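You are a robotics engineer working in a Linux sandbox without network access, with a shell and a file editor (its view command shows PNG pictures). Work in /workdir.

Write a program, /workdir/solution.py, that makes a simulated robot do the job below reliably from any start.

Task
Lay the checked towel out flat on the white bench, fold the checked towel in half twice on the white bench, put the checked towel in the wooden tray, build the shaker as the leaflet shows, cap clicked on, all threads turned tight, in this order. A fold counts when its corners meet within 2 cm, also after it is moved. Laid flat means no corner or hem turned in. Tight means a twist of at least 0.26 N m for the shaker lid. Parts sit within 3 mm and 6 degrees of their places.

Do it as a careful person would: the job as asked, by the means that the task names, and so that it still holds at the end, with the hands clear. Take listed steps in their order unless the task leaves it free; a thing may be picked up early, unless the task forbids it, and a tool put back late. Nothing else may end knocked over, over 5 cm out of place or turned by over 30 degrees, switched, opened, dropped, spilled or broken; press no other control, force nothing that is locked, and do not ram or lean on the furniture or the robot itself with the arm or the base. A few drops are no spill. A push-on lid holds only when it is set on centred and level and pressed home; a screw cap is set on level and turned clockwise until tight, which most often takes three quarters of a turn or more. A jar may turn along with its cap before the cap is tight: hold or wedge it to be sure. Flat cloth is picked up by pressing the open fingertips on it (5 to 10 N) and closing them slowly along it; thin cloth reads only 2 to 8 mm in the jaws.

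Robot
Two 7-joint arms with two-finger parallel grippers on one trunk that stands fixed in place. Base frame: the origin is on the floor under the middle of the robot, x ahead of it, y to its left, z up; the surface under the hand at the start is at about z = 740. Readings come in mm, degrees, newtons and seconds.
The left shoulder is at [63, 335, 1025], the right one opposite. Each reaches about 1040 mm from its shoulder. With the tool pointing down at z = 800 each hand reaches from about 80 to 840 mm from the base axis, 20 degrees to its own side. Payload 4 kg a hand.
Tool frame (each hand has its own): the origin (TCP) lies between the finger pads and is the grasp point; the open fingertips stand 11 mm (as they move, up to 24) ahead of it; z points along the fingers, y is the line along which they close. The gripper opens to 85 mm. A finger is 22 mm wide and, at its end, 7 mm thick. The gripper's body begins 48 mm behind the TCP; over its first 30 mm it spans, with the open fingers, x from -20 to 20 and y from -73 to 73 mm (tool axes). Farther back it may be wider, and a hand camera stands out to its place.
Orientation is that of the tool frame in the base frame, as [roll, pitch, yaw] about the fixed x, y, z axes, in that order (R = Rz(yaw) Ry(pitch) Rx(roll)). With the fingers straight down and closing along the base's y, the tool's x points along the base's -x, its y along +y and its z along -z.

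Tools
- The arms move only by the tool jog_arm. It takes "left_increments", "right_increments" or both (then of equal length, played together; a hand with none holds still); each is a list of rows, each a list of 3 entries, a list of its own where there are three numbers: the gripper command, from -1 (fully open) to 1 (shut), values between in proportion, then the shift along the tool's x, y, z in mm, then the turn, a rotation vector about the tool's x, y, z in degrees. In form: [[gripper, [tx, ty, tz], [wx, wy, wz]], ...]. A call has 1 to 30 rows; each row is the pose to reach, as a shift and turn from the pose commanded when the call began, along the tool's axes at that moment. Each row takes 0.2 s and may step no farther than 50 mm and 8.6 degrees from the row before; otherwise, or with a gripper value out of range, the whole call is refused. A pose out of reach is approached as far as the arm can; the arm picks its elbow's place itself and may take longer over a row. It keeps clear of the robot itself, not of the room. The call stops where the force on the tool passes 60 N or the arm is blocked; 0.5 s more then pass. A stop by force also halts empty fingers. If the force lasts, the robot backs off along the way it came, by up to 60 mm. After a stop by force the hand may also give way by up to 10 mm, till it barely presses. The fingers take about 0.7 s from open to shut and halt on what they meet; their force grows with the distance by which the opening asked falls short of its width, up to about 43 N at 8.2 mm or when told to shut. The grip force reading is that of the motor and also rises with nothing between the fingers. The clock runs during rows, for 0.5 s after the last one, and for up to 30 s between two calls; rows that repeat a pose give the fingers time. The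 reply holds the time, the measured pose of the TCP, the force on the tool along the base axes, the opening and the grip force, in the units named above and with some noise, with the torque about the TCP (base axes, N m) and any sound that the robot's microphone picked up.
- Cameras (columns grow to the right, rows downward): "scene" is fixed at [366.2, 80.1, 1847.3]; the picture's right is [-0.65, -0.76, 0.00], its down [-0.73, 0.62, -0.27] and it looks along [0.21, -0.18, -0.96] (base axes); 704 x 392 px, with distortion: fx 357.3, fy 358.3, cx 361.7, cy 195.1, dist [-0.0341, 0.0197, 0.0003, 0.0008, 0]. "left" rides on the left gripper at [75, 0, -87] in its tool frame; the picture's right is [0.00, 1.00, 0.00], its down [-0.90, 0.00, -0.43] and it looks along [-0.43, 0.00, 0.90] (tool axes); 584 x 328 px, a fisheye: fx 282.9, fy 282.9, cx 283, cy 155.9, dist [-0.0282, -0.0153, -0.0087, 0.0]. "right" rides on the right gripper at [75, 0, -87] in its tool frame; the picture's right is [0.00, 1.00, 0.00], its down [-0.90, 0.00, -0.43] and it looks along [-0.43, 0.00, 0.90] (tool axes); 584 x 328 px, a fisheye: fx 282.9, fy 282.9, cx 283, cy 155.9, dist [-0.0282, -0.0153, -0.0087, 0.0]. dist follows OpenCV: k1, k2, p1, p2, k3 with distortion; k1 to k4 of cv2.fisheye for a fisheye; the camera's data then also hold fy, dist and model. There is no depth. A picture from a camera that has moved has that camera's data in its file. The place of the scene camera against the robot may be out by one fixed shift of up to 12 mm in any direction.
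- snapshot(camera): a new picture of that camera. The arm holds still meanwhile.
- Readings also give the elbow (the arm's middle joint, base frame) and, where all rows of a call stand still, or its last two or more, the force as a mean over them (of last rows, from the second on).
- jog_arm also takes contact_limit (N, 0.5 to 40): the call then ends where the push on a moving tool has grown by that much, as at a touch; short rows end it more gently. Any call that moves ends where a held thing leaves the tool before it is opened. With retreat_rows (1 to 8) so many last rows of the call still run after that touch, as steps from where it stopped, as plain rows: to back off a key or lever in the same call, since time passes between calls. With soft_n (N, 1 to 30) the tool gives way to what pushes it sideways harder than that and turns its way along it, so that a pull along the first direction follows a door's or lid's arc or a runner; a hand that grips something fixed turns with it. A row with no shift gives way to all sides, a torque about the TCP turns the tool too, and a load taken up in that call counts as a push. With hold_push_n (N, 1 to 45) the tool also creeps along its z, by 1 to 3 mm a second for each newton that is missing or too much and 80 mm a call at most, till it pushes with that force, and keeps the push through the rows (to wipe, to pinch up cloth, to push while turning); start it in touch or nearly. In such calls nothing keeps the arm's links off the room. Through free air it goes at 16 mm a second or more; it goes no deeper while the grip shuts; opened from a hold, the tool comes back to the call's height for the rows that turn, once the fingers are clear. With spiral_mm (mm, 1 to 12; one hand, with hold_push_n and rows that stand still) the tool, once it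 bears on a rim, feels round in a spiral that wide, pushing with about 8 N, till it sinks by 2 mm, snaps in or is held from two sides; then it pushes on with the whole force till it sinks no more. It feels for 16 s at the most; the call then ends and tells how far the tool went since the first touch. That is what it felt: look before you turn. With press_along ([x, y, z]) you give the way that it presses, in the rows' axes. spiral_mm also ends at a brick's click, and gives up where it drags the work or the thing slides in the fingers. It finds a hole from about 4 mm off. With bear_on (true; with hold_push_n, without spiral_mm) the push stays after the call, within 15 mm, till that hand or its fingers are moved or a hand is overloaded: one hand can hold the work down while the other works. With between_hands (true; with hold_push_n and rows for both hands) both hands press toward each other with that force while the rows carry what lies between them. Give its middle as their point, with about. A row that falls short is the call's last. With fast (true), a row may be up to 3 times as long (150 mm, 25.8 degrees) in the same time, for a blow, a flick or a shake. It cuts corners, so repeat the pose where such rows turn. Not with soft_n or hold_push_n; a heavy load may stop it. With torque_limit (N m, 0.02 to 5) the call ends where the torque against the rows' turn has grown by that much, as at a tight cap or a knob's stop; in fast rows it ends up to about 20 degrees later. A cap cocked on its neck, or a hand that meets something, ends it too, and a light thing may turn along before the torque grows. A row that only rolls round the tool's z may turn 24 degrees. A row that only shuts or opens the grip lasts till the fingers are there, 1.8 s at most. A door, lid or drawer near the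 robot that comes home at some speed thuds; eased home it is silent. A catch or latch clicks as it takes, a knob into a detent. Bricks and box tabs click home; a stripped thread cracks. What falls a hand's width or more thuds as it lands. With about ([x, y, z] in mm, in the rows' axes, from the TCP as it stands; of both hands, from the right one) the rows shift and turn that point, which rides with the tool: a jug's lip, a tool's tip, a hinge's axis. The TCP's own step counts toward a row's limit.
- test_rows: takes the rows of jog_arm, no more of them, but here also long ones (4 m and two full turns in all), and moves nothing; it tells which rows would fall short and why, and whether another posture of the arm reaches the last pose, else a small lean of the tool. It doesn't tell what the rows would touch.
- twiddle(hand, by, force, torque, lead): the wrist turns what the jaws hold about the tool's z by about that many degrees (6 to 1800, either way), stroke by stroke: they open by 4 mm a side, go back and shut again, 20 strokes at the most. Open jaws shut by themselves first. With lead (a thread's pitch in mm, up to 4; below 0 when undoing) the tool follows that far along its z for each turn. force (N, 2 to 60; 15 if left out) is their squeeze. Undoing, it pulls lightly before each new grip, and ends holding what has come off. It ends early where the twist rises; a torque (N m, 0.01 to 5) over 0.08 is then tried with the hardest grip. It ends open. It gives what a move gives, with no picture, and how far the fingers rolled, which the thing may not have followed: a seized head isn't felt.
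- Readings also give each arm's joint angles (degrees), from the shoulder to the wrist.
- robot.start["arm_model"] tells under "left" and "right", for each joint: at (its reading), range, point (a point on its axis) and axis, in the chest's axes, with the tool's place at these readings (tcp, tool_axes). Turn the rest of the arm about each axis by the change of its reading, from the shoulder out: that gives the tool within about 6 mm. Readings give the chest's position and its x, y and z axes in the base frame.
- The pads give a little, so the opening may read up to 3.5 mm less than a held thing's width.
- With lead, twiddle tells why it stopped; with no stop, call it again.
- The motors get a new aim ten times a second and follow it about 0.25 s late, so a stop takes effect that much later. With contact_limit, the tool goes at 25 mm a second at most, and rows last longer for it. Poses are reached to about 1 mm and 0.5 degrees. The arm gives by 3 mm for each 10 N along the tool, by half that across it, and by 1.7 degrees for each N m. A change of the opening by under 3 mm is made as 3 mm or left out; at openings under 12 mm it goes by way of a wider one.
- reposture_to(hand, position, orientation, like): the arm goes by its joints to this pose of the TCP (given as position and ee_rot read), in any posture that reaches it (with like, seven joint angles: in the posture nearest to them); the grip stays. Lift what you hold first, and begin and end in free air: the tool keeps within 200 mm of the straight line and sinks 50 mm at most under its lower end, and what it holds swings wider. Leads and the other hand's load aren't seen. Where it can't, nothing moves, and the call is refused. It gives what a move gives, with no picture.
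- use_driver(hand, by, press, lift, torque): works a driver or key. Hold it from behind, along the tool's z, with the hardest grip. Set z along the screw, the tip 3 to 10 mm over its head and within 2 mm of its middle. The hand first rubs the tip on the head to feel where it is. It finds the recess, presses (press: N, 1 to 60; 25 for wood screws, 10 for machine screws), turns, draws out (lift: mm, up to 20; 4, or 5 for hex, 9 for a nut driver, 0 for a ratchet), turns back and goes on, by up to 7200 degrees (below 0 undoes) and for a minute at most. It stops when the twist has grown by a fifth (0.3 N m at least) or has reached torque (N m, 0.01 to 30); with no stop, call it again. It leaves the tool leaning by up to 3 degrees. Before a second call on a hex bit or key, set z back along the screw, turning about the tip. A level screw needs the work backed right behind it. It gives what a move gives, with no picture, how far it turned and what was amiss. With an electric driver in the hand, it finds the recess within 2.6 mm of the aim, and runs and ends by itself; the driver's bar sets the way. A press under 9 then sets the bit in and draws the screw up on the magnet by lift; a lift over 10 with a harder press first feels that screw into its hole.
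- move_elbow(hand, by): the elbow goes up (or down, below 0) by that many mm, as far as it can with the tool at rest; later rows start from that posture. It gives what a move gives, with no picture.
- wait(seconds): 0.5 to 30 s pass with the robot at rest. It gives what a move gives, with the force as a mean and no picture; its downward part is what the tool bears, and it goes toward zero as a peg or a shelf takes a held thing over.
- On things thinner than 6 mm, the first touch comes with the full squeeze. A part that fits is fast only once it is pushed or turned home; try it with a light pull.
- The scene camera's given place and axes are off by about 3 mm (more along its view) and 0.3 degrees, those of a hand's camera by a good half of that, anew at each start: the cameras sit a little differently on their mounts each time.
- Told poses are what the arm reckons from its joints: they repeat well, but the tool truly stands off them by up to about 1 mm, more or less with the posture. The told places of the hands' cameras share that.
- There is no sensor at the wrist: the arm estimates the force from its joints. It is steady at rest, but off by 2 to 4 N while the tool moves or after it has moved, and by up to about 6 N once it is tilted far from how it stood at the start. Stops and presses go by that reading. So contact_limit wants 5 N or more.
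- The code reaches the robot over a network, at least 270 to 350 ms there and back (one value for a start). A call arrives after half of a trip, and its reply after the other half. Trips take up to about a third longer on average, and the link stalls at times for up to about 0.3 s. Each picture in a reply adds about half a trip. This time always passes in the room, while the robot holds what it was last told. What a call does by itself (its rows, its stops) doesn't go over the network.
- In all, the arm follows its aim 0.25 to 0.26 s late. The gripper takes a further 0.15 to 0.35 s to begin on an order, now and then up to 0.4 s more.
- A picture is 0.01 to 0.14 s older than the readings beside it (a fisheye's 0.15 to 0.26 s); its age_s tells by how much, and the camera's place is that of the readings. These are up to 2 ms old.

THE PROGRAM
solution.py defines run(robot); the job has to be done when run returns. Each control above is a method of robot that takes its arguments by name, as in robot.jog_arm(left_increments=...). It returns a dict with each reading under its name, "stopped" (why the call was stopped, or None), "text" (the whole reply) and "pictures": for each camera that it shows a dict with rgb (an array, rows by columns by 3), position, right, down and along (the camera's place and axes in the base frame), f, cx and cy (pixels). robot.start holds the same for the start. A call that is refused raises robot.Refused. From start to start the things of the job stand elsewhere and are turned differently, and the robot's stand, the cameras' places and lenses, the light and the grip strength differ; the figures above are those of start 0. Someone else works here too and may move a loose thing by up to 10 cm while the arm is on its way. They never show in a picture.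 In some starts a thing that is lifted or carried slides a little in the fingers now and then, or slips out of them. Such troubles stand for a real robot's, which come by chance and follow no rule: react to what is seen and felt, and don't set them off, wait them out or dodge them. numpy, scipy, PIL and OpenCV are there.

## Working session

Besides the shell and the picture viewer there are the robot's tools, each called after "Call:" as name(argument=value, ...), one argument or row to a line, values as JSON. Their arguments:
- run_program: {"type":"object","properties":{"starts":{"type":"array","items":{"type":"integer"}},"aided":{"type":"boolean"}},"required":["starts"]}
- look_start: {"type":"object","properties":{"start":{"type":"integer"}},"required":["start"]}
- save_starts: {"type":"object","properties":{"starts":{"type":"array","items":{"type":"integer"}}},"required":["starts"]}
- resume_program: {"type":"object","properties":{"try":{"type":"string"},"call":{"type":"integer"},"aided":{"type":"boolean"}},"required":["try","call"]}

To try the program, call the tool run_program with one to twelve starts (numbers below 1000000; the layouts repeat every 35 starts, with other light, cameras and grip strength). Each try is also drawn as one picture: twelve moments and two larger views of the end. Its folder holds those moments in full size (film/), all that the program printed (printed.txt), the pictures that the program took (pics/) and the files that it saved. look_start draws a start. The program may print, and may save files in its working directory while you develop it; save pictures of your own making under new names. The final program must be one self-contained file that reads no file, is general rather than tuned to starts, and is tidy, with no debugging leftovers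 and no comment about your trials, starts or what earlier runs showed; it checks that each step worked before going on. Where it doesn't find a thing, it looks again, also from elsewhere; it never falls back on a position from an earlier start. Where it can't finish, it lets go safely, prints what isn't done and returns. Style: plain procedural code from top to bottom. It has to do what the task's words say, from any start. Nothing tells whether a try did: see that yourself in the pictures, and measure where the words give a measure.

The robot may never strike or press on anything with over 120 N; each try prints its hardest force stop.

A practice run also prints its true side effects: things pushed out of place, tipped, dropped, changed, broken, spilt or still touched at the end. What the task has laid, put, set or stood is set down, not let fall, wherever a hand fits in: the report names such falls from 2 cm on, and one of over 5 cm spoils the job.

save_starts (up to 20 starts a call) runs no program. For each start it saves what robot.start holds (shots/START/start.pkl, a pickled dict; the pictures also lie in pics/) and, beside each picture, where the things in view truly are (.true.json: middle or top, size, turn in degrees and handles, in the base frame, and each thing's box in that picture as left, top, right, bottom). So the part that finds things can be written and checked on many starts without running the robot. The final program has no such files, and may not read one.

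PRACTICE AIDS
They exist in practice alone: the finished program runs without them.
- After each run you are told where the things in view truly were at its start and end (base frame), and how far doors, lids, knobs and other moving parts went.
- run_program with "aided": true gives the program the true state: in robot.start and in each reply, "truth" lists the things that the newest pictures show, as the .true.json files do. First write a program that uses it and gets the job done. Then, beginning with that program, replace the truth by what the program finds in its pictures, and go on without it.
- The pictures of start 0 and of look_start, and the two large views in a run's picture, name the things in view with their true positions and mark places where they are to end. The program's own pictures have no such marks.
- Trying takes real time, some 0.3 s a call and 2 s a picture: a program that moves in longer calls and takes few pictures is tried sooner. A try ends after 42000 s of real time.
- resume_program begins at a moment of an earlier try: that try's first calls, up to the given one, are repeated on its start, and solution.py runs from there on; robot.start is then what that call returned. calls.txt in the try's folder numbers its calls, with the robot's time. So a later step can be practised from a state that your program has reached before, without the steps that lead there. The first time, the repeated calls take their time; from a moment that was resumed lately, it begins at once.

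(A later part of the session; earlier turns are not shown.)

View /tmp/v.png

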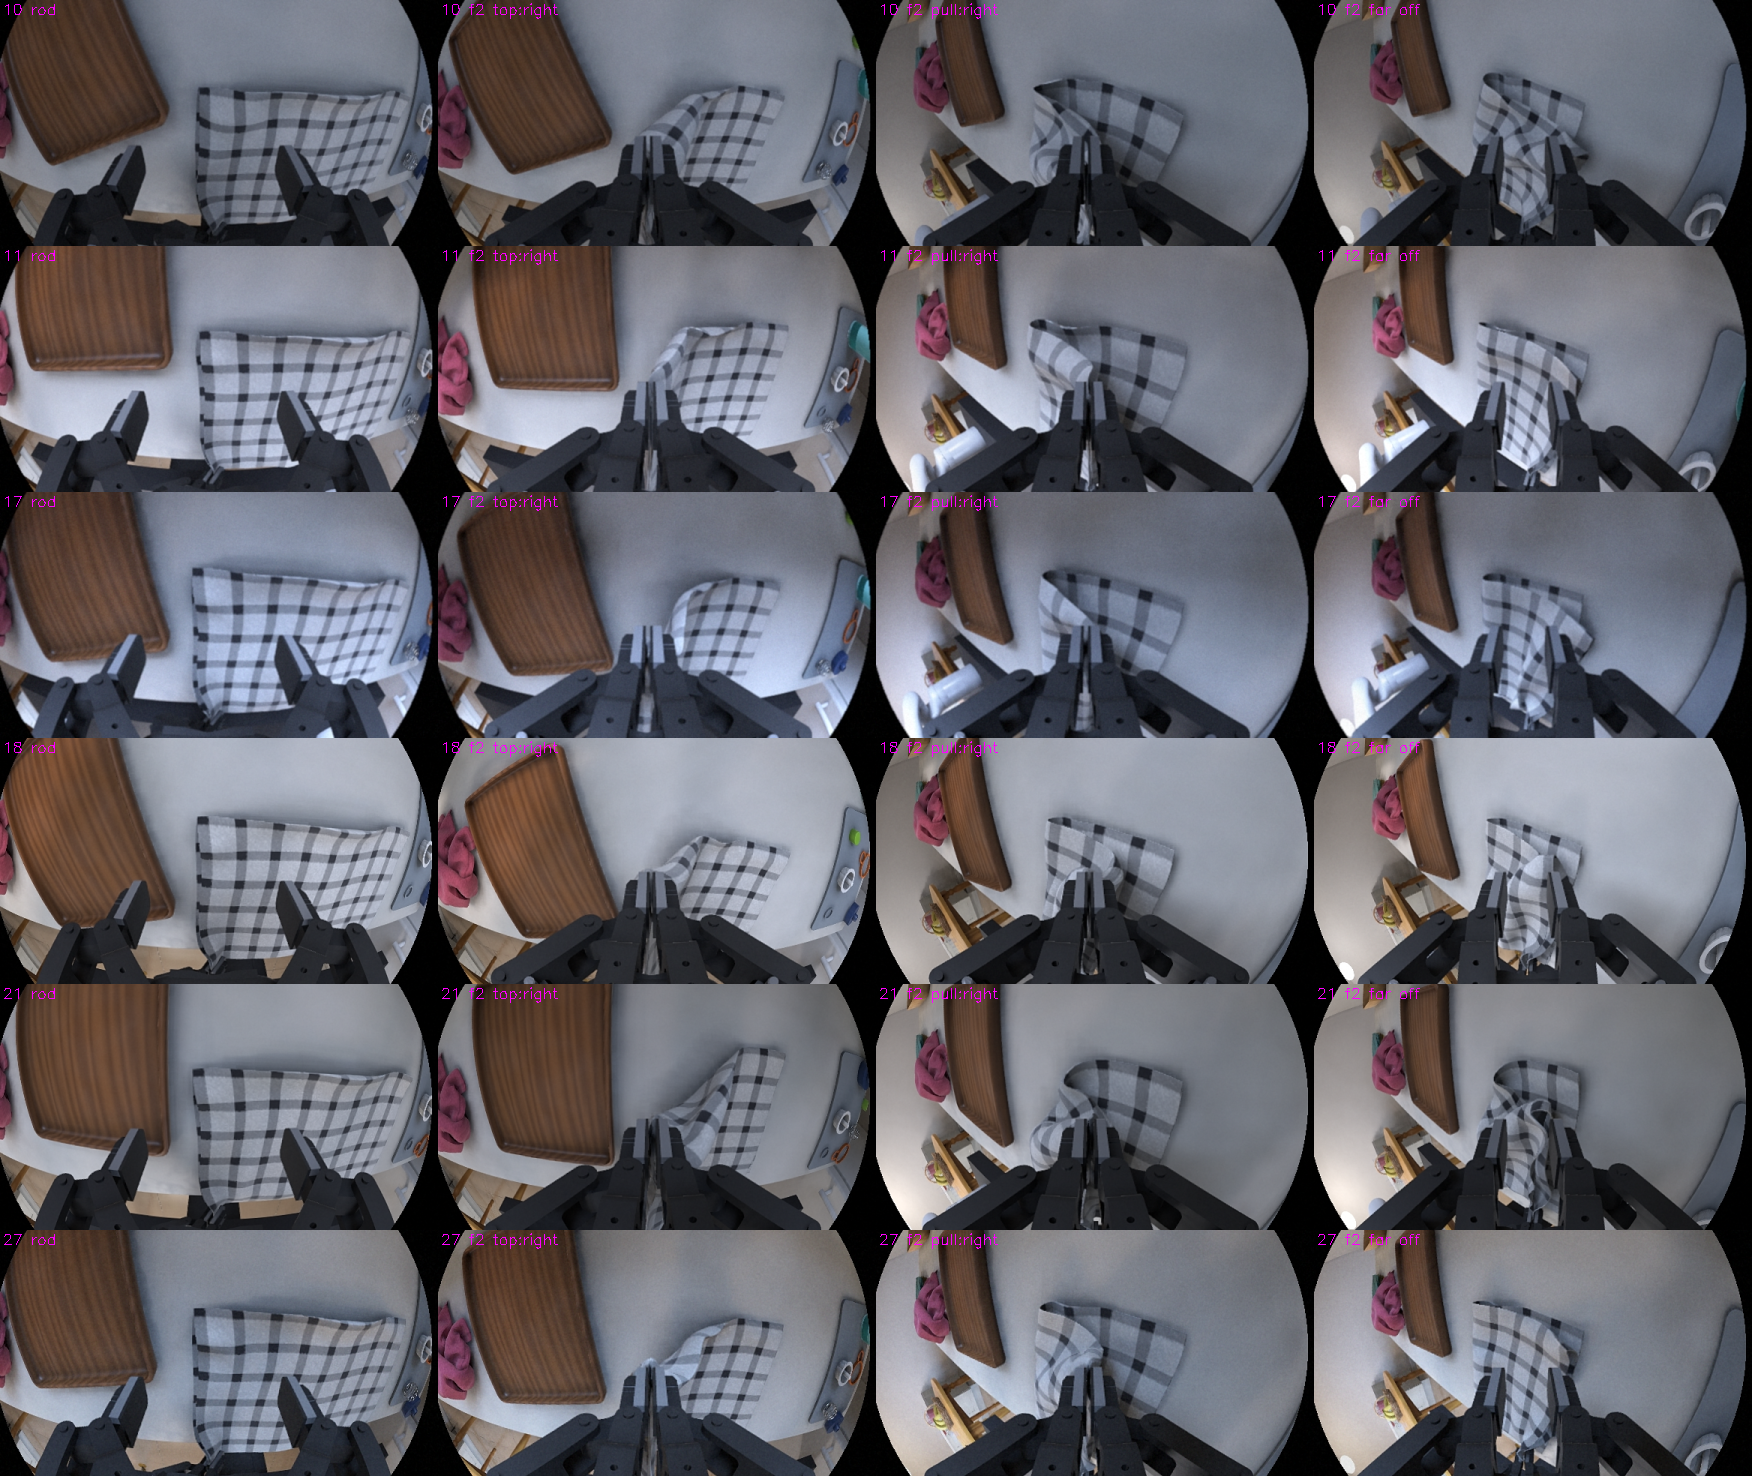

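```bash
cd /workdir; for n in 030 031 032 033; do for r in runs/${n}_start*; do s=$(grep -E ">> scoop" $r/log.txt | awk '{printf "%s ",$3}'); o=$(grep -E ">> overhang" $r/log.txt | awk '{printf "%s ",$3}'); [ -n "$s$o" ] && echo "${r#runs/} scoop: $s overhang: $o"; done; done; grep -n "scoop(" /tmp/src032/c_towel.py; grep -n "scoop" runs/033_start20/log.txt | cut -c1-220; grep -E "carry|scoop" runs/033_start21/log.txt | cut -c1-150 | tail -24
```

```text
030_start11 scoop: 0.0 0.0 0.0 0.0  overhang: 2.5 
030_start22 scoop: 2.0  overhang: 2.4 4.4 
030_start9 scoop: 2.3  overhang: 10.1 2.7 
031_start0 scoop: 2.1  overhang: 2.1 4.4 
031_start1 scoop: 2.4  overhang: 2.4 4.9 
031_start11 scoop: 2.0  overhang: 2.5 4.5 
031_start12 scoop: 2.3  overhang: 3.0 4.9 
031_start16 scoop: 2.4  overhang: 2.4 4.8 
031_start17 scoop: 1.5  overhang: 2.4 12.9 
031_start22 scoop: 2.8  overhang: 2.4 4.8 
031_start9 scoop: 2.0  overhang: 2.3 1.6 
032_start10 scoop: 8.1 2.9  overhang: 2.3 0.0 0.0 0.0 0.0 
032_start14 scoop: 1.6 4.4  overhang: 2.4 1.6 2.0 1.6 0.0 
032_start17 scoop: 1.5 1.5 5.1 13.5  overhang: 2.4 
032_start18 scoop: 2.5  overhang: 2.9 4.3 
032_start20 scoop: 0.0 0.0 0.0 4.8  overhang: 2.8 2.4 
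032_start21 scoop: 2.4  overhang: 2.7 3.6 
032_start23 scoop: 4.1  overhang: 2.4 0.0 0.0 0.0 0.0 
032_start25 scoop: 2.8  overhang: 2.4 4.4 
032_start27 scoop: 2.6  overhang: 2.6 1.9 2.6 2.9 0.0 
032_start30 scoop: 3.2  overhang: 2.9 4.3 
032_start9 scoop: 3.1  overhang: 2.3 4.7 
033_start10 scoop: 1.7 2.0  overhang: 2.3 
033_start11 scoop: 2.5  overhang: 2.5 4.5 
033_start17 scoop: 2.4  overhang: 2.7 3.6 
033_start18 scoop: 2.2  overhang: 2.5 
033_start20 scoop: 1.5 1.5  overhang: 2.4 
033_start21 scoop: 4.5  overhang: 2.4 
033_start23 scoop: 2.9  overhang: 1.9 
033_start27 scoop: 2.9  overhang: 2.6 5.1 
62:def scoop(hand, place, inward, opening):
386:        if scoop("right", square - 9 * away + (5 + 2 * attempt) * across, -across, 44 + 4 * attempt):
221:60 t 155.4 r [430.5, 13.3, 820.2] [178, 0, -2] F [0.4, 0.2, -0.7] gap 44.4 0.1 q [45, 42, 2, 90, 0, 50, -45] el [262, -135, 1339] take_left_side/scoop 
222:61 t 157.2 r [430.9, 12.4, 770.6] [178, 0, -2] F [0.5, 0.5, 1.0] gap 44.4 0.0 q [45, 46, 2, 92, 0, 43, -45] el [279, -118, 1315] take_left_side/scoop 
223:62 t 160.4 r [431.8, 1.3, 765.5] [175, 0, -2] F [0.5, 3.0, 6.6] gap 13.2 3.3 q [47, 47, 5, 92, 1, 45, -46] el [276, -109, 1310] scoop/bear 
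224:63 t 162.9 r [431.3, -1.1, 766.5] [174, 0, -2] F [0.7, 1.4, 3.9] gap 1.5 31.2 q [47, 47, 5, 92, 1, 45, -46] el [275, -108, 1310] scoop/clamp 
225:    >> scoop 1.5
238:67 t 169.5 r [428.9, 11.9, 819.5] [178, 0, -2] F [1.3, 0.9, -0.9] gap 44.4 0.1 q [46, 42, 3, 90, -1, 50, -44] el [260, -134, 1339] take_left_side/scoop 
239:68 t 171.3 r [429.6, 12.1, 771.1] [178, 0, -2] F [0.2, 1.2, 0.4] gap 44.4 0.0 q [46, 46, 3, 92, -1, 43, -45] el [276, -117, 1316] take_left_side/scoop 
240:69 t 175.3 r [430.1, 1.1, 766.0] [175, 0, -2] F [0.3, 0.7, 0.1] gap 12.7 0.4 q [47, 47, 5, 92, 0, 45, -46] el [275, -108, 1311] scoop/bear stopped in row 10 (right hand): the held thing left the tool; the commanded p
241:70 t 177.5 r [430.1, 1.1, 768.6] [175, 0, -2] F [0.5, 0.4, -0.6] gap 1.5 32.0 q [47, 47, 5, 92, 1, 45, -46] el [274, -109, 1312] scoop/clamp 
242:    >> scoop 1.5
255:74 t 184.3 r [426.7, 17.1, 820.4] [178, 0, -2] F [0.4, -0.1, -0.5] gap 43.5 0.1 q [46, 42, 3, 90, -1, 50, -45] el [258, -133, 1339] take_left_side/scoop 
256:75 t 185.8 r [427.3, 18.0, 782.9] [178, 0, -2] F [0.7, -0.4, 1.6] gap 43.5 0.0 q [46, 45, 3, 92, -1, 45, -45] el [270, -117, 1321] take_left_side/scoop stopped in row 4 (right hand): the force on the tool passed its 
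257:    !! TROUBLE an arm met something on its way ['dev_run', 'fold_along', 'take_left_side', 'scoop', 'play', 'call']
75 t 196.9 r [521.7, 9.5, 821.1] [178, 0, 1] F [0.2, 1.9, 0.4] gap 44.4 0.0 q [38, 49, 3, 74, 0, 58, -36] el [311, -137, 1302] take_left_side/scoop 
76 t 198.8 r [522.4, 9.2, 771.0] [178, 0, 1] F [0.6, 2.5, -0.3] gap 44.4 0.1 q [38, 53, 2, 76, 0, 52, -36] el [327, -125, 1278] take_left_side/scoop 
77 t 202.1 r [522.0, -1.9, 765.0] [175, 0, 1] F [-2.1, 4.8, 6.7] gap 12.9 3.4 q [40, 54, 4, 76, 1, 54, -37] el [326, -117, 1272] scoop/bear 
78 t 204.5 r [521.4, -4.2, 765.2] [174, 0, 1] F [-1.8, 2.6, 2.6] gap 4.5 30.3 q [40, 54, 4, 75, 1, 54, -37] el [325, -116, 1272] scoop/clamp 
    >> scoop 4.5
79 t 206.7 l [363.7, -8.8, 806.4] [160, 0, 0] F [5.1, -1.3, 0.3] gap 2.4 29.7 q [44, 34, 9, 118, -55, 26, 13] el [233, 170, 1373] flap/carry 
79 t 206.7 r [573.6, -9.4, 810.2] [170, 0, 0] F [-2.5, 1.3, -0.9] gap 4.5 29.2 q [39, 57, 6, 59, 3, 70, -36] el [340, -114, 1253] flap/carry 
80 t 209.2 l [363.1, 75.7, 840.7] [170, 0, 0] F [3.6, -0.9, -0.2] gap 2.4 29.8 q [51, 27, 24, 120, -35, 35, -1] el [185, 185, 1399] flap/carry 
80 t 209.2 r [573.5, 71.4, 842.6] [175, 0, 0] F [-2.1, -0.2, -1.4] gap 4.5 29.8 q [41, 60, 5, 45, 0, 78, -39] el [338, -93, 1233] flap/carry 
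81 t 211.3 l [363.8, -1.6, 896.9] [180, 0, 0] F [2.8, 0.7, -1.4] gap 2.4 29.5 q [70, 30, 33, 100, -19, 56, -29] el [141, 130, 1386] flap/carry 
81 t 211.3 r [573.6, -4.4, 909.1] [180, 0, 0] F [-1.2, 0.8, -2.0] gap 4.5 29.6 q [34, 47, 2, 60, -2, 73, -32] el [320, -165, 1312] flap/carry 
84 t 213.9 l [373.5, -20.3, 892.3] [180, 0, 0] F [3.3, 1.0, -1.5] gap 2.4 30.2 q [69, 33, 32, 96, -20, 57, -30] el [150, 115, 1375] flap/carry 
84 t 213.9 r [582.4, -38.4, 906.5] [-180, 0, 0] F [-2.1, 2.1, -1.0] gap 4.5 29.8 q [30, 46, 2, 64, -2, 71, -28] el [324, -185, 1319] flap/carry 
85 t 215.7 l [372.5, -64.9, 846.8] [-167, 0, 0] F [5.1, 0.1, 0.7] gap 2.4 30.2 q [74, 48, 34, 79, -17, 69, -40] el [151, 27, 1303] flap/carry 
85 t 215.7 r [577.4, -84.7, 888.2] [-165, 0, 0] F [-3.2, 1.8, -0.8] gap 3.9 29.9 q [14, 41, -6, 80, -12, 56, -12] el [326, -267, 1345] flap/carry 
86 t 217.6 l [372.8, -111.7, 804.5] [-154, 0, 0] F [4.7, -0.9, 0.4] gap 2.4 29.8 q [74, 65, 34, 54, -15, 88, -49] el [170, -36, 1200] flap/carry 
86 t 217.6 r [572.2, -130.0, 864.4] [-150, 0, 0] F [-4.0, 2.0, -0.6] gap 3.9 29.7 q [-5, 43, -17, 89, -24, 48, 9] el [344, -362, 1334] flap/carry 
89 t 220.7 l [374.4, -138.8, 782.0] [-149, 0, 0] F [5.1, -1.2, 0.1] gap 2.4 30.0 q [72, 75, 34, 35, -15, 100, -53] el [195, -55, 1130] flap/carry 
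89 t 220.7 r [577.0, -168.5, 830.0] [-145, 0, 0] F [-3.5, 3.0, -0.2] gap 3.9 29.5 q [-15, 49, -21, 90, -28, 46, 20] el [364, -416, 1303] flap/carry 
92 t 223.4 l [373.6, -155.0, 774.4] [-146, 0, 0] F [5.0, -1.6, 1.8] gap 2.4 29.8 q [69, 83, 34, 18, -15, 111, -57] el [217, -57, 1075] flap/carry 
92 t 223.4 r [581.1, -185.0, 801.6] [-141, 0, 0] F [-3.9, 2.9, -0.1] gap 3.6 29.6 q [-19, 54, -23, 90, -29, 46, 26] el [379, -447, 1273] flap/carry 
93 t 225.0 l [374.0, -161.6, 773.3] [-147, -1, 0] F [3.3, -1.0, 1.4] gap 2.4 29.1 q [69, 83, 33, 16, -16, 111, -58] el [218, -57, 1072] flap/carry 
93 t 225.0 r [582.7, -192.5, 773.5] [-140, 0, 0] F [-5.0, 2.0, 1.2] gap 3.6 30.1 q [-21, 58, -24, 89, -29, 44, 29] el [391, -463, 1249] flap/carry 
```

```bash
cd /workdir; python3 sm3.py runs/033_start{10,11,17,27} | cut -c1-230
```

```text
== 033_start10  [ variant 10 {'TOWEL_ONLY': True, 'CAP': 300} ]flat 0.92 308 314 393 420; f1 AD 0,6 BC 0,7 [ overhang 2 ]
   c shut AD -1,0,-4 z 774 AB 7,291 BC 2,3 [ rod end moved [5 6] ] [ scoop 1 ] [ rod end moved [-2 -1] ] [ scoop 2 ] [ base [324 -89 ] [ 520 -113] ] [ corners [ 295 -118] [ 520 -146] ]
   f2 pull A-C 5,64,67 D-C 5,62,68 B-C 3,-1 C [ 296 -115] max 94 [ outer [([ 0, -2]), ([ 1, -2, -2])] ] [ corners [ 295 -119] [ 520 -148] ]
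   f2 pull A-C 5,30,47 D-C 5,29,48 B-C 3,-1 C [ 296 -115] max 57 [ outer [([-1, -1]), ([-3, -2])] ] [ corners [ 295 -120] [ 520 -150] ]
   f2 laid A-C 6,4,35 D-C 5,3,35 B-C 3,-1 C [ 296 -114] max 37
   f2 open A-C -4,-5,8 D-C -5,-11,2 B-C 3,-1 C [ 296 -114] max 13
   packet A-C -4,-5,8 D-C -5,-11,2 B-C 3,-1 C [ 296 -114] max 13
   packet A-C -4,-5,8 D-C -5,-11,2 B-C 3,-1 C [ 296 -114] max 13
   packet A-C -4,-5,8 D-C -5,-11,2 B-C 3,-1 C [ 296 -114] max 13
   t pushed A-C -5,-5,7 D-C -5,-11,2 B-C 2,-1 C [ 266 -110] max 12

== 033_start11  [ variant 11 {'TOWEL_ONLY': True, 'CAP': 300} ]flat 1.0 311 312 448 451; f1 AD -2,7 BC -2,0 [ overhang 2 ]
   c shut AD -4,0,-2 z 763 AB -7,299 BC -2,0 [ rod end moved [-2 -1] ] [ scoop 2 ] [ base [ 339 -200] [ 540  -217] ] [ corners [ 312 -231] [ 541 -249] ]
   f2 pull A-C -2,75,59 D-C 1,75,58 B-C -2,1 C [ 317 -231] max 95 [ outer [([-1, -2]), ([-2, -4, -2])] ] [ corners [ 312 -232] [ 541 -252] ]
   f2 pull A-C -3,40,37 D-C 1,39,36 B-C -2,1 C [ 317 -230] max 54 [ outer [([ 1, -1]), ([-3, -1])] ] [ corners [ 312 -232] [ 541 -254] ]
   f2 laid A-C -5,12,26 D-C -2,11,26 B-C -2,1 C [ 318 -222] max 29
   f2 open A-C -11,6,10 D-C -6,0,6 B-C -2,2 C [ 312 -219] max 16
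   packet A-C -11,6,10 D-C -6,0,6 B-C -2,2 C [ 312 -219] max 16
   t pushed A-C -11,5,7 D-C -7,0,2 B-C -2,1 C [ 276 -226] max 13
   t pushed A-C -12,5,7 D-C -8,0,1 B-C -2,1 C [ 267 -227] max 14 [ overhang 4 ]
   t pinched A-C -3,8,24 D-C -8,0,14 B-C -1,6 C [ 276 -228] max 25

== 033_start17  [ variant 17 {'TOWEL_ONLY': True, 'CAP': 300} ]flat 1.0 312 315 456 456; f1 AD 1,7 BC -2,6 [ overhang 2 ]
   c shut AD 2,1,0 z 776 AB 10,290 BC 1,4 [ rod end moved [9 5] ] [ scoop 2 ] [ base [ 277 -188] [ 480 -206] ] [ corners [ 250 -218] [ 481 -239] ]
   f2 pull A-C 4,65,68 D-C 2,65,66 B-C 1,2 C [ 254 -217] max 94 [ outer [([ 0, -2]), ([ 1, -2, -2])] ] [ corners [ 250 -219] [ 481 -241] ]
   f2 pull A-C 4,31,47 D-C 2,32,45 B-C 1,2 C [ 254 -217] max 57 [ outer [([ 2, -1]), ([-1, -0])] ] [ corners [ 250 -219] [ 481 -242] ]
   f2 laid A-C 0,22,35 D-C -2,22,33 B-C 0,2 C [ 258 -229] max 42
   f2 open A-C -16,13,5 D-C -11,12,-1 B-C 0,2 C [ 256 -230] max 21
   packet A-C -16,13,5 D-C -11,12,-1 B-C 0,2 C [ 256 -230] max 21
   t pushed A-C -16,11,4 D-C -11,11,0 B-C 0,2 C [ 220 -229] max 19 [ overhang 3 ]
   t pinched A-C 15,7,32 D-C 6,11,20 B-C 0,2 C [ 217 -230] max 37
   t laid A-C -203,-71,26 D-C -211,-69,15 B-C -23,17 C [601 114] max 222
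   end A-C -236,-84,-9 D-C -225,-71,-10 B-C -23,17 C [602 115] max 250

== 033_start27  [ variant 27 {'TOWEL_ONLY': True, 'CAP': 300} ]flat 1.0 306 316 455 453; f1 AD -1,7 BC 1,9 [ overhang 2 ]
   c shut AD -1,1,-1 z 778 AB 10,291 BC 2,4 [ rod end moved [6 1] ] [ scoop 2 ] [ base [428 -33] [628 -60] ] [ corners [400 -62] [627 -93] ]
   f2 pull A-C 15,71,72 D-C 15,71,69 B-C 2,4 C [403 -66] max 102 [ outer [([-1, -1]), ([-3, -4, -3])] ] [ corners [400 -63] [627 -96] ]
   f2 pull A-C 14,36,51 D-C 14,36,49 B-C 2,4 C [403 -66] max 63 [ outer [([ 1, -1]), ([-4, -3])] ] [ corners [400 -63] [627 -99] ]
   f2 laid A-C 15,8,39 D-C 16,8,37 B-C 2,4 C [403 -62] max 43
   f2 open A-C -1,-4,6 D-C 3,-9,5 B-C 2,3 C [402 -62] max 13
   packet A-C -1,-4,6 D-C 3,-9,5 B-C 2,3 C [402 -62] max 13
   t pushed A-C -1,-4,4 D-C 4,-9,5 B-C 2,3 C [372 -67] max 14
   t pushed A-C -2,-3,6 D-C 3,-9,6 B-C 2,3 C [359 -69] max 13 [ overhang 5 ]
   t pinched A-C -2,-3,8 D-C 1,-9,3 B-C 3,3 C [368 -67] max 14
   t laid A-C 0,-2,8 D-C 2,-9,2 B-C 1,3 C [554 210] max 13
   end A-C -6,-1,3 D-C 1,-10,3 B-C 0,-1 C [539 207] max 11
```

```bash
cd /workdir; ls -d /tmp/src* ; ls runs/031_start0; ls *.py | tr '\n' ' '; for f in /tmp/src03*/c_towel.py; do echo == $f; sed -n '/^def scoop/,/^def grip_over/p' $f; grep -n "scoop(\"" $f; done; grep -h "scoop" runs/031_start{0,1,11,12}/log.txt | cut -c1-100
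```

```text
/tmp/src031
/tmp/src032
calls.txt
film
film.png
log.txt
pics
printed.txt
solution.py
base.py build.py c2.py c3.py c4.py cloth.py ds.py ed.py elb.py eyes.py eyes2.py ld.py lib0.py mkwhich.py mock.py mock2.py mont.py old_solution_029.py ov.py ov2.py pv.py see.py sh.py sm.py sm2.py sm3.py solution.py t1.py t10.py t11.py t12.py t13.py t14.py t15.py t16.py t17.py t18.py t19.py t2.py t20.py t21.py t3.py t4.py t5.py t6.py t7.py t8.py t9.py tc.py vt.py vt1.py vt2.py vt3.py vt4.py vt5.py vt6.py which.py == /tmp/src031/c_towel.py
def scoop(hand, place, inward, opening):
    """Takes the cloth by an edge that lies on the bench: one finger holds it down while the other slides in under it."""
    def pose(g, lead=0):
        tilt = np.cross(np.r_[inward, 0], UP) * min(10, math.degrees(math.asin(2 / (g + 7))))
        p, r, _ = by_tips(hand, np.r_[place + inward * (opening - 10 - g / 2), TOP + 9], yaw_across(inward, 0), tilt, g)
        return p, r, max(13, g - lead)
    first = pose(opening)
    move(hand, first[0] + 50 * UP, first[1], opening)
    play({hand: line(pos(hand), rot(hand), *first, count=3) + [first] * 2})
    closing = [pose(g, 5) for g in np.linspace(opening, 13, (opening - 8) // 5)]
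    bear({hand: [first] * 3 + closing}, 7, press_along=downward(hand))
    clamp([hand])
    log("    >> scoop", gap(hand))  #dev
    return 1.2 < gap(hand) < 6


def grip_overhang(hand, place, inward, r, opening, way, bite):
372:        if scoop("right", square - 9 * away + (5 + 2 * attempt) * across, -across, 44 + 4 * attempt):
== /tmp/src032/c_towel.py
def scoop(hand, place, inward, opening):
    """Takes the cloth by an edge that lies on the bench: one finger holds it down while the other slides in under it."""
    def pose(g, lead=0):
        tilt = np.cross(np.r_[inward, 0], UP) * min(10, math.degrees(math.asin(2 / (g + 7))))
        p, r, _ = by_tips(hand, np.r_[place + inward * (opening - 10 - g / 2), TOP + 9], yaw_across(inward, 0), tilt, g)
        return p, r, max(13, g - lead)
    first = pose(opening)
    move(hand, first[0] + 50 * UP, first[1], opening)
    play({hand: line(pos(hand), rot(hand), *first, count=3) + [first] * 2})
    closing = [pose(g, 5) for g in np.linspace(opening, 13, (opening - 8) // 5)]
    bear({hand: [first] * 3 + closing}, 7, press_along=downward(hand))
    clamp([hand])
    log("    >> scoop", gap(hand))  #dev
    return has_layers(hand, 2)


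def grip_overhang(hand, place, inward, r, opening, way, bite, layers):
386:        if scoop("right", square - 9 * away + (5 + 2 * attempt) * across, -across, 44 + 4 * attempt):
75 t 178.6 r [523.6, 52.9, 820.2] [178, 0, -2] F [1.2, -0.7, 1.1] gap 44.3 0.1 q [42, 52, 3, 66, 0, 
76 t 180.4 r [523.5, 52.4, 770.6] [178, 0, -2] F [0.2, -0.8, 1.6] gap 44.3 0.1 q [42, 56, 3, 69, -1,
77 t 183.7 r [522.5, 42.3, 765.4] [175, 0, -2] F [-4.6, 2.4, 8.6] gap 14.1 4.0 q [42, 57, 4, 67, 0, 
78 t 190.5 r [522.3, 40.7, 766.3] [174, 0, -2] F [-2.9, 0.5, 7.4] gap 4.8 5.0 q [43, 57, 4, 67, 1, 6
79 t 192.5 r [522.1, 40.0, 767.2] [175, 1, -2] F [-5.4, -0.8, 8.0] gap 2.1 27.4 q [42, 57, 4, 67, 0,
    >> scoop 2.1
57 t 140.6 r [579.2, 53.5, 819.7] [178, 0, -2] F [-0.6, -1.0, 1.5] gap 44.1 0.2 q [38, 59, 3, 53, 0,
58 t 142.5 r [578.4, 53.1, 770.9] [178, 0, -3] F [-1.5, -0.7, 1.0] gap 44.1 0.0 q [38, 62, 3, 54, -1
59 t 145.6 r [577.7, 42.3, 765.9] [175, 0, -2] F [-3.4, 1.1, 7.2] gap 14.0 3.6 q [39, 63, 4, 54, 1, 
60 t 148.3 r [577.1, 39.9, 766.8] [174, 0, -2] F [-4.0, -0.6, 5.5] gap 2.4 40.2 q [39, 63, 4, 54, 1,
    >> scoop 2.4
75 t 203.8 r [471.6, -45.1, 820.1] [178, 0, -2] F [0.7, -2.5, 2.3] gap 44.0 0.0 q [38, 41, 3, 91, 0,
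76 t 205.7 r [471.9, -46.2, 770.6] [178, 0, -2] F [0.9, -0.4, 3.5] gap 44.0 0.1 q [37, 46, 3, 93, -1
77 t 208.8 r [471.5, -56.7, 765.5] [174, 0, -1] F [-2.8, 1.3, 10.8] gap 13.5 3.6 q [39, 47, 5, 93, 1
78 t 215.7 r [471.0, -59.1, 766.2] [175, 0, -2] F [-2.4, -0.5, 7.3] gap 6.8 5.0 q [39, 47, 5, 93, 1,
79 t 222.3 r [471.1, -59.2, 767.6] [174, 0, -2] F [-1.6, -2.2, 7.6] gap 3.2 12.4 q [40, 46, 6, 93, 1
80 t 224.2 r [472.2, -59.9, 768.7] [174, 0, -2] F [-1.4, -1.2, 7.0] gap 2.0 39.9 q [40, 46, 6, 93, 1
    >> scoop 2.0
65 t 145.3 r [522.8, 52.2, 819.6] [177, 0, -2] F [-1.2, 0.7, -0.4] gap 44.8 0.1 q [42, 52, 3, 67, 0,
66 t 147.1 r [523.1, 50.8, 771.1] [178, 0, -2] F [1.0, 0.8, 1.6] gap 44.8 0.0 q [42, 56, 3, 68, -1, 
67 t 150.1 r [522.1, 42.4, 765.7] [175, 0, -2] F [-6.7, 2.4, 9.1] gap 12.9 3.9 q [42, 57, 4, 67, 0, 
68 t 156.7 r [522.0, 40.4, 766.3] [175, 0, -2] F [-4.4, 0.8, 1.8] gap 6.8 4.3 q [42, 57, 4, 67, 0, 5
69 t 163.0 r [522.6, 38.3, 766.3] [174, 0, -2] F [-3.0, -1.8, 4.8] gap 3.0 9.7 q [42, 57, 4, 67, 0, 
70 t 164.9 r [523.6, 38.5, 766.7] [174, 0, -2] F [-2.7, -0.6, 1.0] gap 2.3 38.9 q [43, 57, 5, 67, 0,
    >> scoop 2.3
```

```bash
cd /workdir; cat /tmp/a5.py; cat ld.py
```

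```text
import sys;sys.path.insert(0,'/workdir')
from ov2 import *
import re,json
ims=[]
for n in map(int,sys.argv[1:]):
  for r in runs(n):
    L=open(r+'/log.txt').read().split('\n');S={d['n']:d for d in shots(r)}
    for i,l in enumerate(L):
        if '>> rod end moved' in l:
            k=int([x for x in L[:i] if re.match(r'\d+ snap',x)][-1].split()[0])
            M=[x for x in L[i:i+30] if re.match(r'\d+ t',x)];g=[x for x in L[i:i+30] if '>> scoop' in x][0].split()[-1]
            P=[np.array(json.loads(re.search(r' r (\[.*?\])',x)[1])) for x in M[:3]];G=float(re.search(r'gap (\S+)',M[1])[1])
            c=P[1][:2]+[0,1];im=ortho([S[k]],c,55,744,.55,label=f'{n}/{st(r)} g{g} z{P[2][2]}')
            nn=im.shape[0];px=lambda q:(int(round(nn-1-(q[1]-c[1]+55)/.55)),int(round(nn-1-(q[0]-c[0]+55)/.55)))
            for s in(1,-1): cv2.rectangle(im,px(c+[11,s*G/2]),px(c+[-11,s*(G/2+7)]),(0,0,255),1)
            ims.append(im)
sheet(ims,8)
import sys,os,importlib.util,glob,re,json,warnings,numpy as np,cv2
sys.path.insert(0,'/workdir');warnings.simplefilter('ignore')
from lib0 import loadpic,truth
from mont import mont
m=type(sys)('m')
exec(''.join(open('/workdir/src/'+f).read() for f in('a_motion.py','b_eyes.py','c_towel.py','d_shaker.py')),m.__dict__)
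m.log=lambda *a:None;m.mark=lambda t:None
def shots(run):
    fs=sorted(glob.glob(run+'/pics/*.png'))[3:];out=[]
    for l in open(run+'/log.txt'):
        k=re.match(r'(\d+) snap (\w+) (\S+) (.*)',l)
        if k:
            if len(out)>=len(fs): break
            out.append(dict(f=fs[len(out)],n=int(k[1]),cam=k[2],gap=float(k[3]),tag=k[4].strip(),at={},run=run))
        k=re.match(r'\s+TW .* (\[\[.*\]\]) (\S+) (\S+)',l)
        if k: out[-1].update(T=np.array(json.loads(k[1])),open=float(k[2]),top=float(k[3]))
        k=re.match(r'\s+AT (\w+) (\[.*?\]) (\S+) (\S+) (\[.*?\])',l)
        if k: out[-1]['at'][k[1]]=(np.array(json.loads(k[2])),float(k[3]),float(k[4]),json.loads(k[5]))
        k=re.match(r'\s+TR (\[.*?\]) (\S+)',l)
        if k: out[-1]['tray']=(np.array(json.loads(k[1])),float(k[2]))
    return out
def pic(d): return m.prepared(loadpic(d['f']),d['gap'])
def tagged(run,tag): return [d for d in shots(run) if d['tag']==tag]
```

```bash
cd /workdir; python3 /tmp/a5.py 31 32 33
```

```text
Traceback (most recent call last):
  File "/tmp/a5.py", line 11, in <module>
    M=[x for x in L[i:i+30] if re.match(r'\d+ t',x)];g=[x for x in L[i:i+30] if '>> scoop' in x][0].split()[-1]
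                                                       ~~~~~~~~~~~~~~~~~~~~~~~~~~~~~~~~~~~~~~~~~^^^
IndexError: list index out of range
```

View /tmp/v.png

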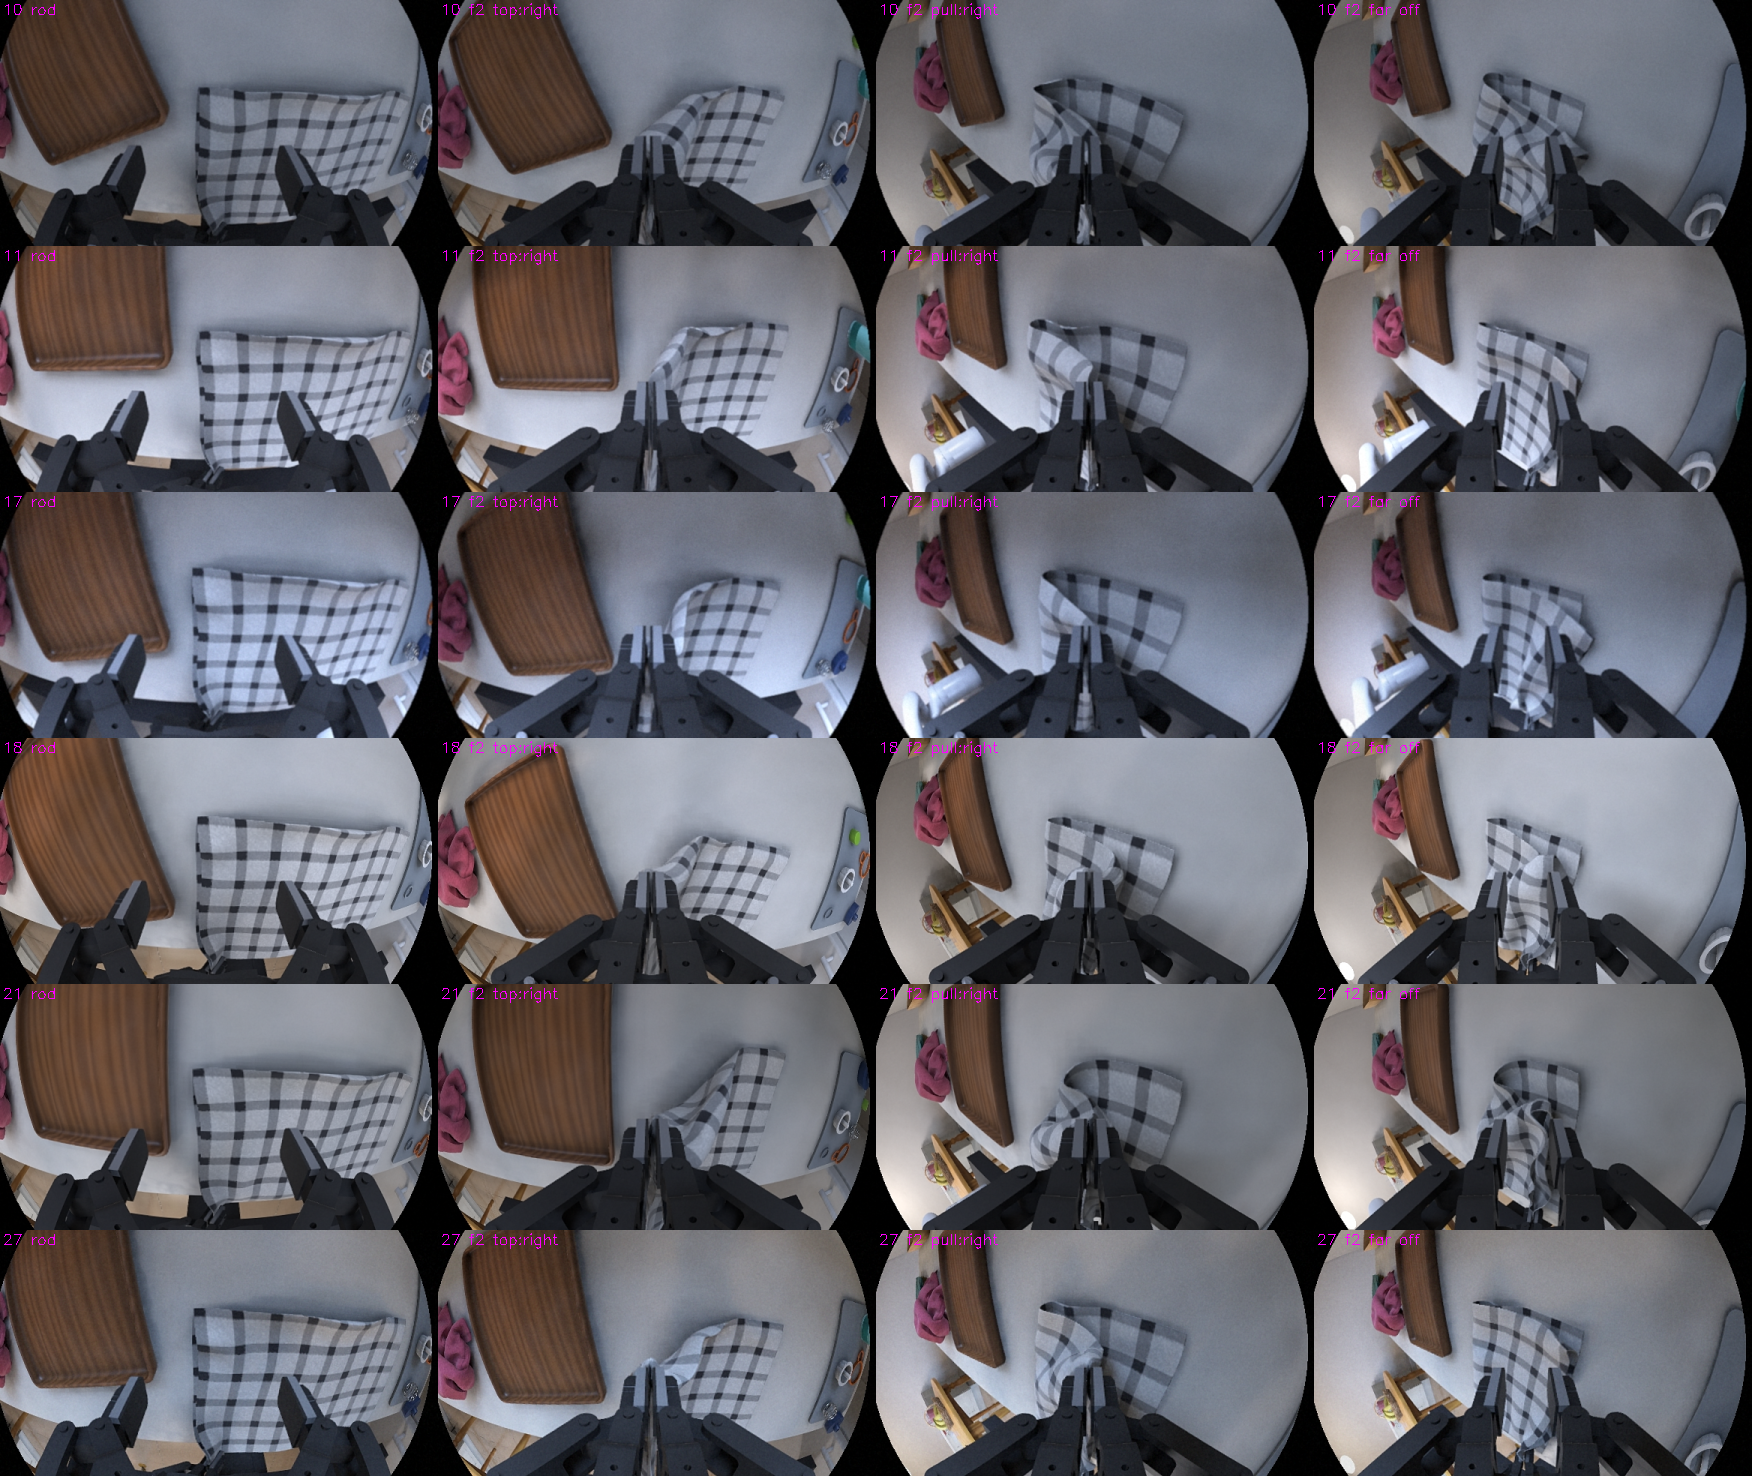

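```bash
cd /workdir; sed -i "s/g=\[x for x in L\[i:i+30\] if '>> scoop' in x\]\[0\].split()\[-1\]/g=([x for x in L[i:i+30] if '>> scoop' in x]+['? ?'])[0].split()[-1]/" /tmp/a5.py; sed -i "s/^            P=\[/            if g=='?': continue\n            P=[/" /tmp/a5.py; python3 /tmp/a5.py 31 32 33 && echo ok
```

```text
ok
```

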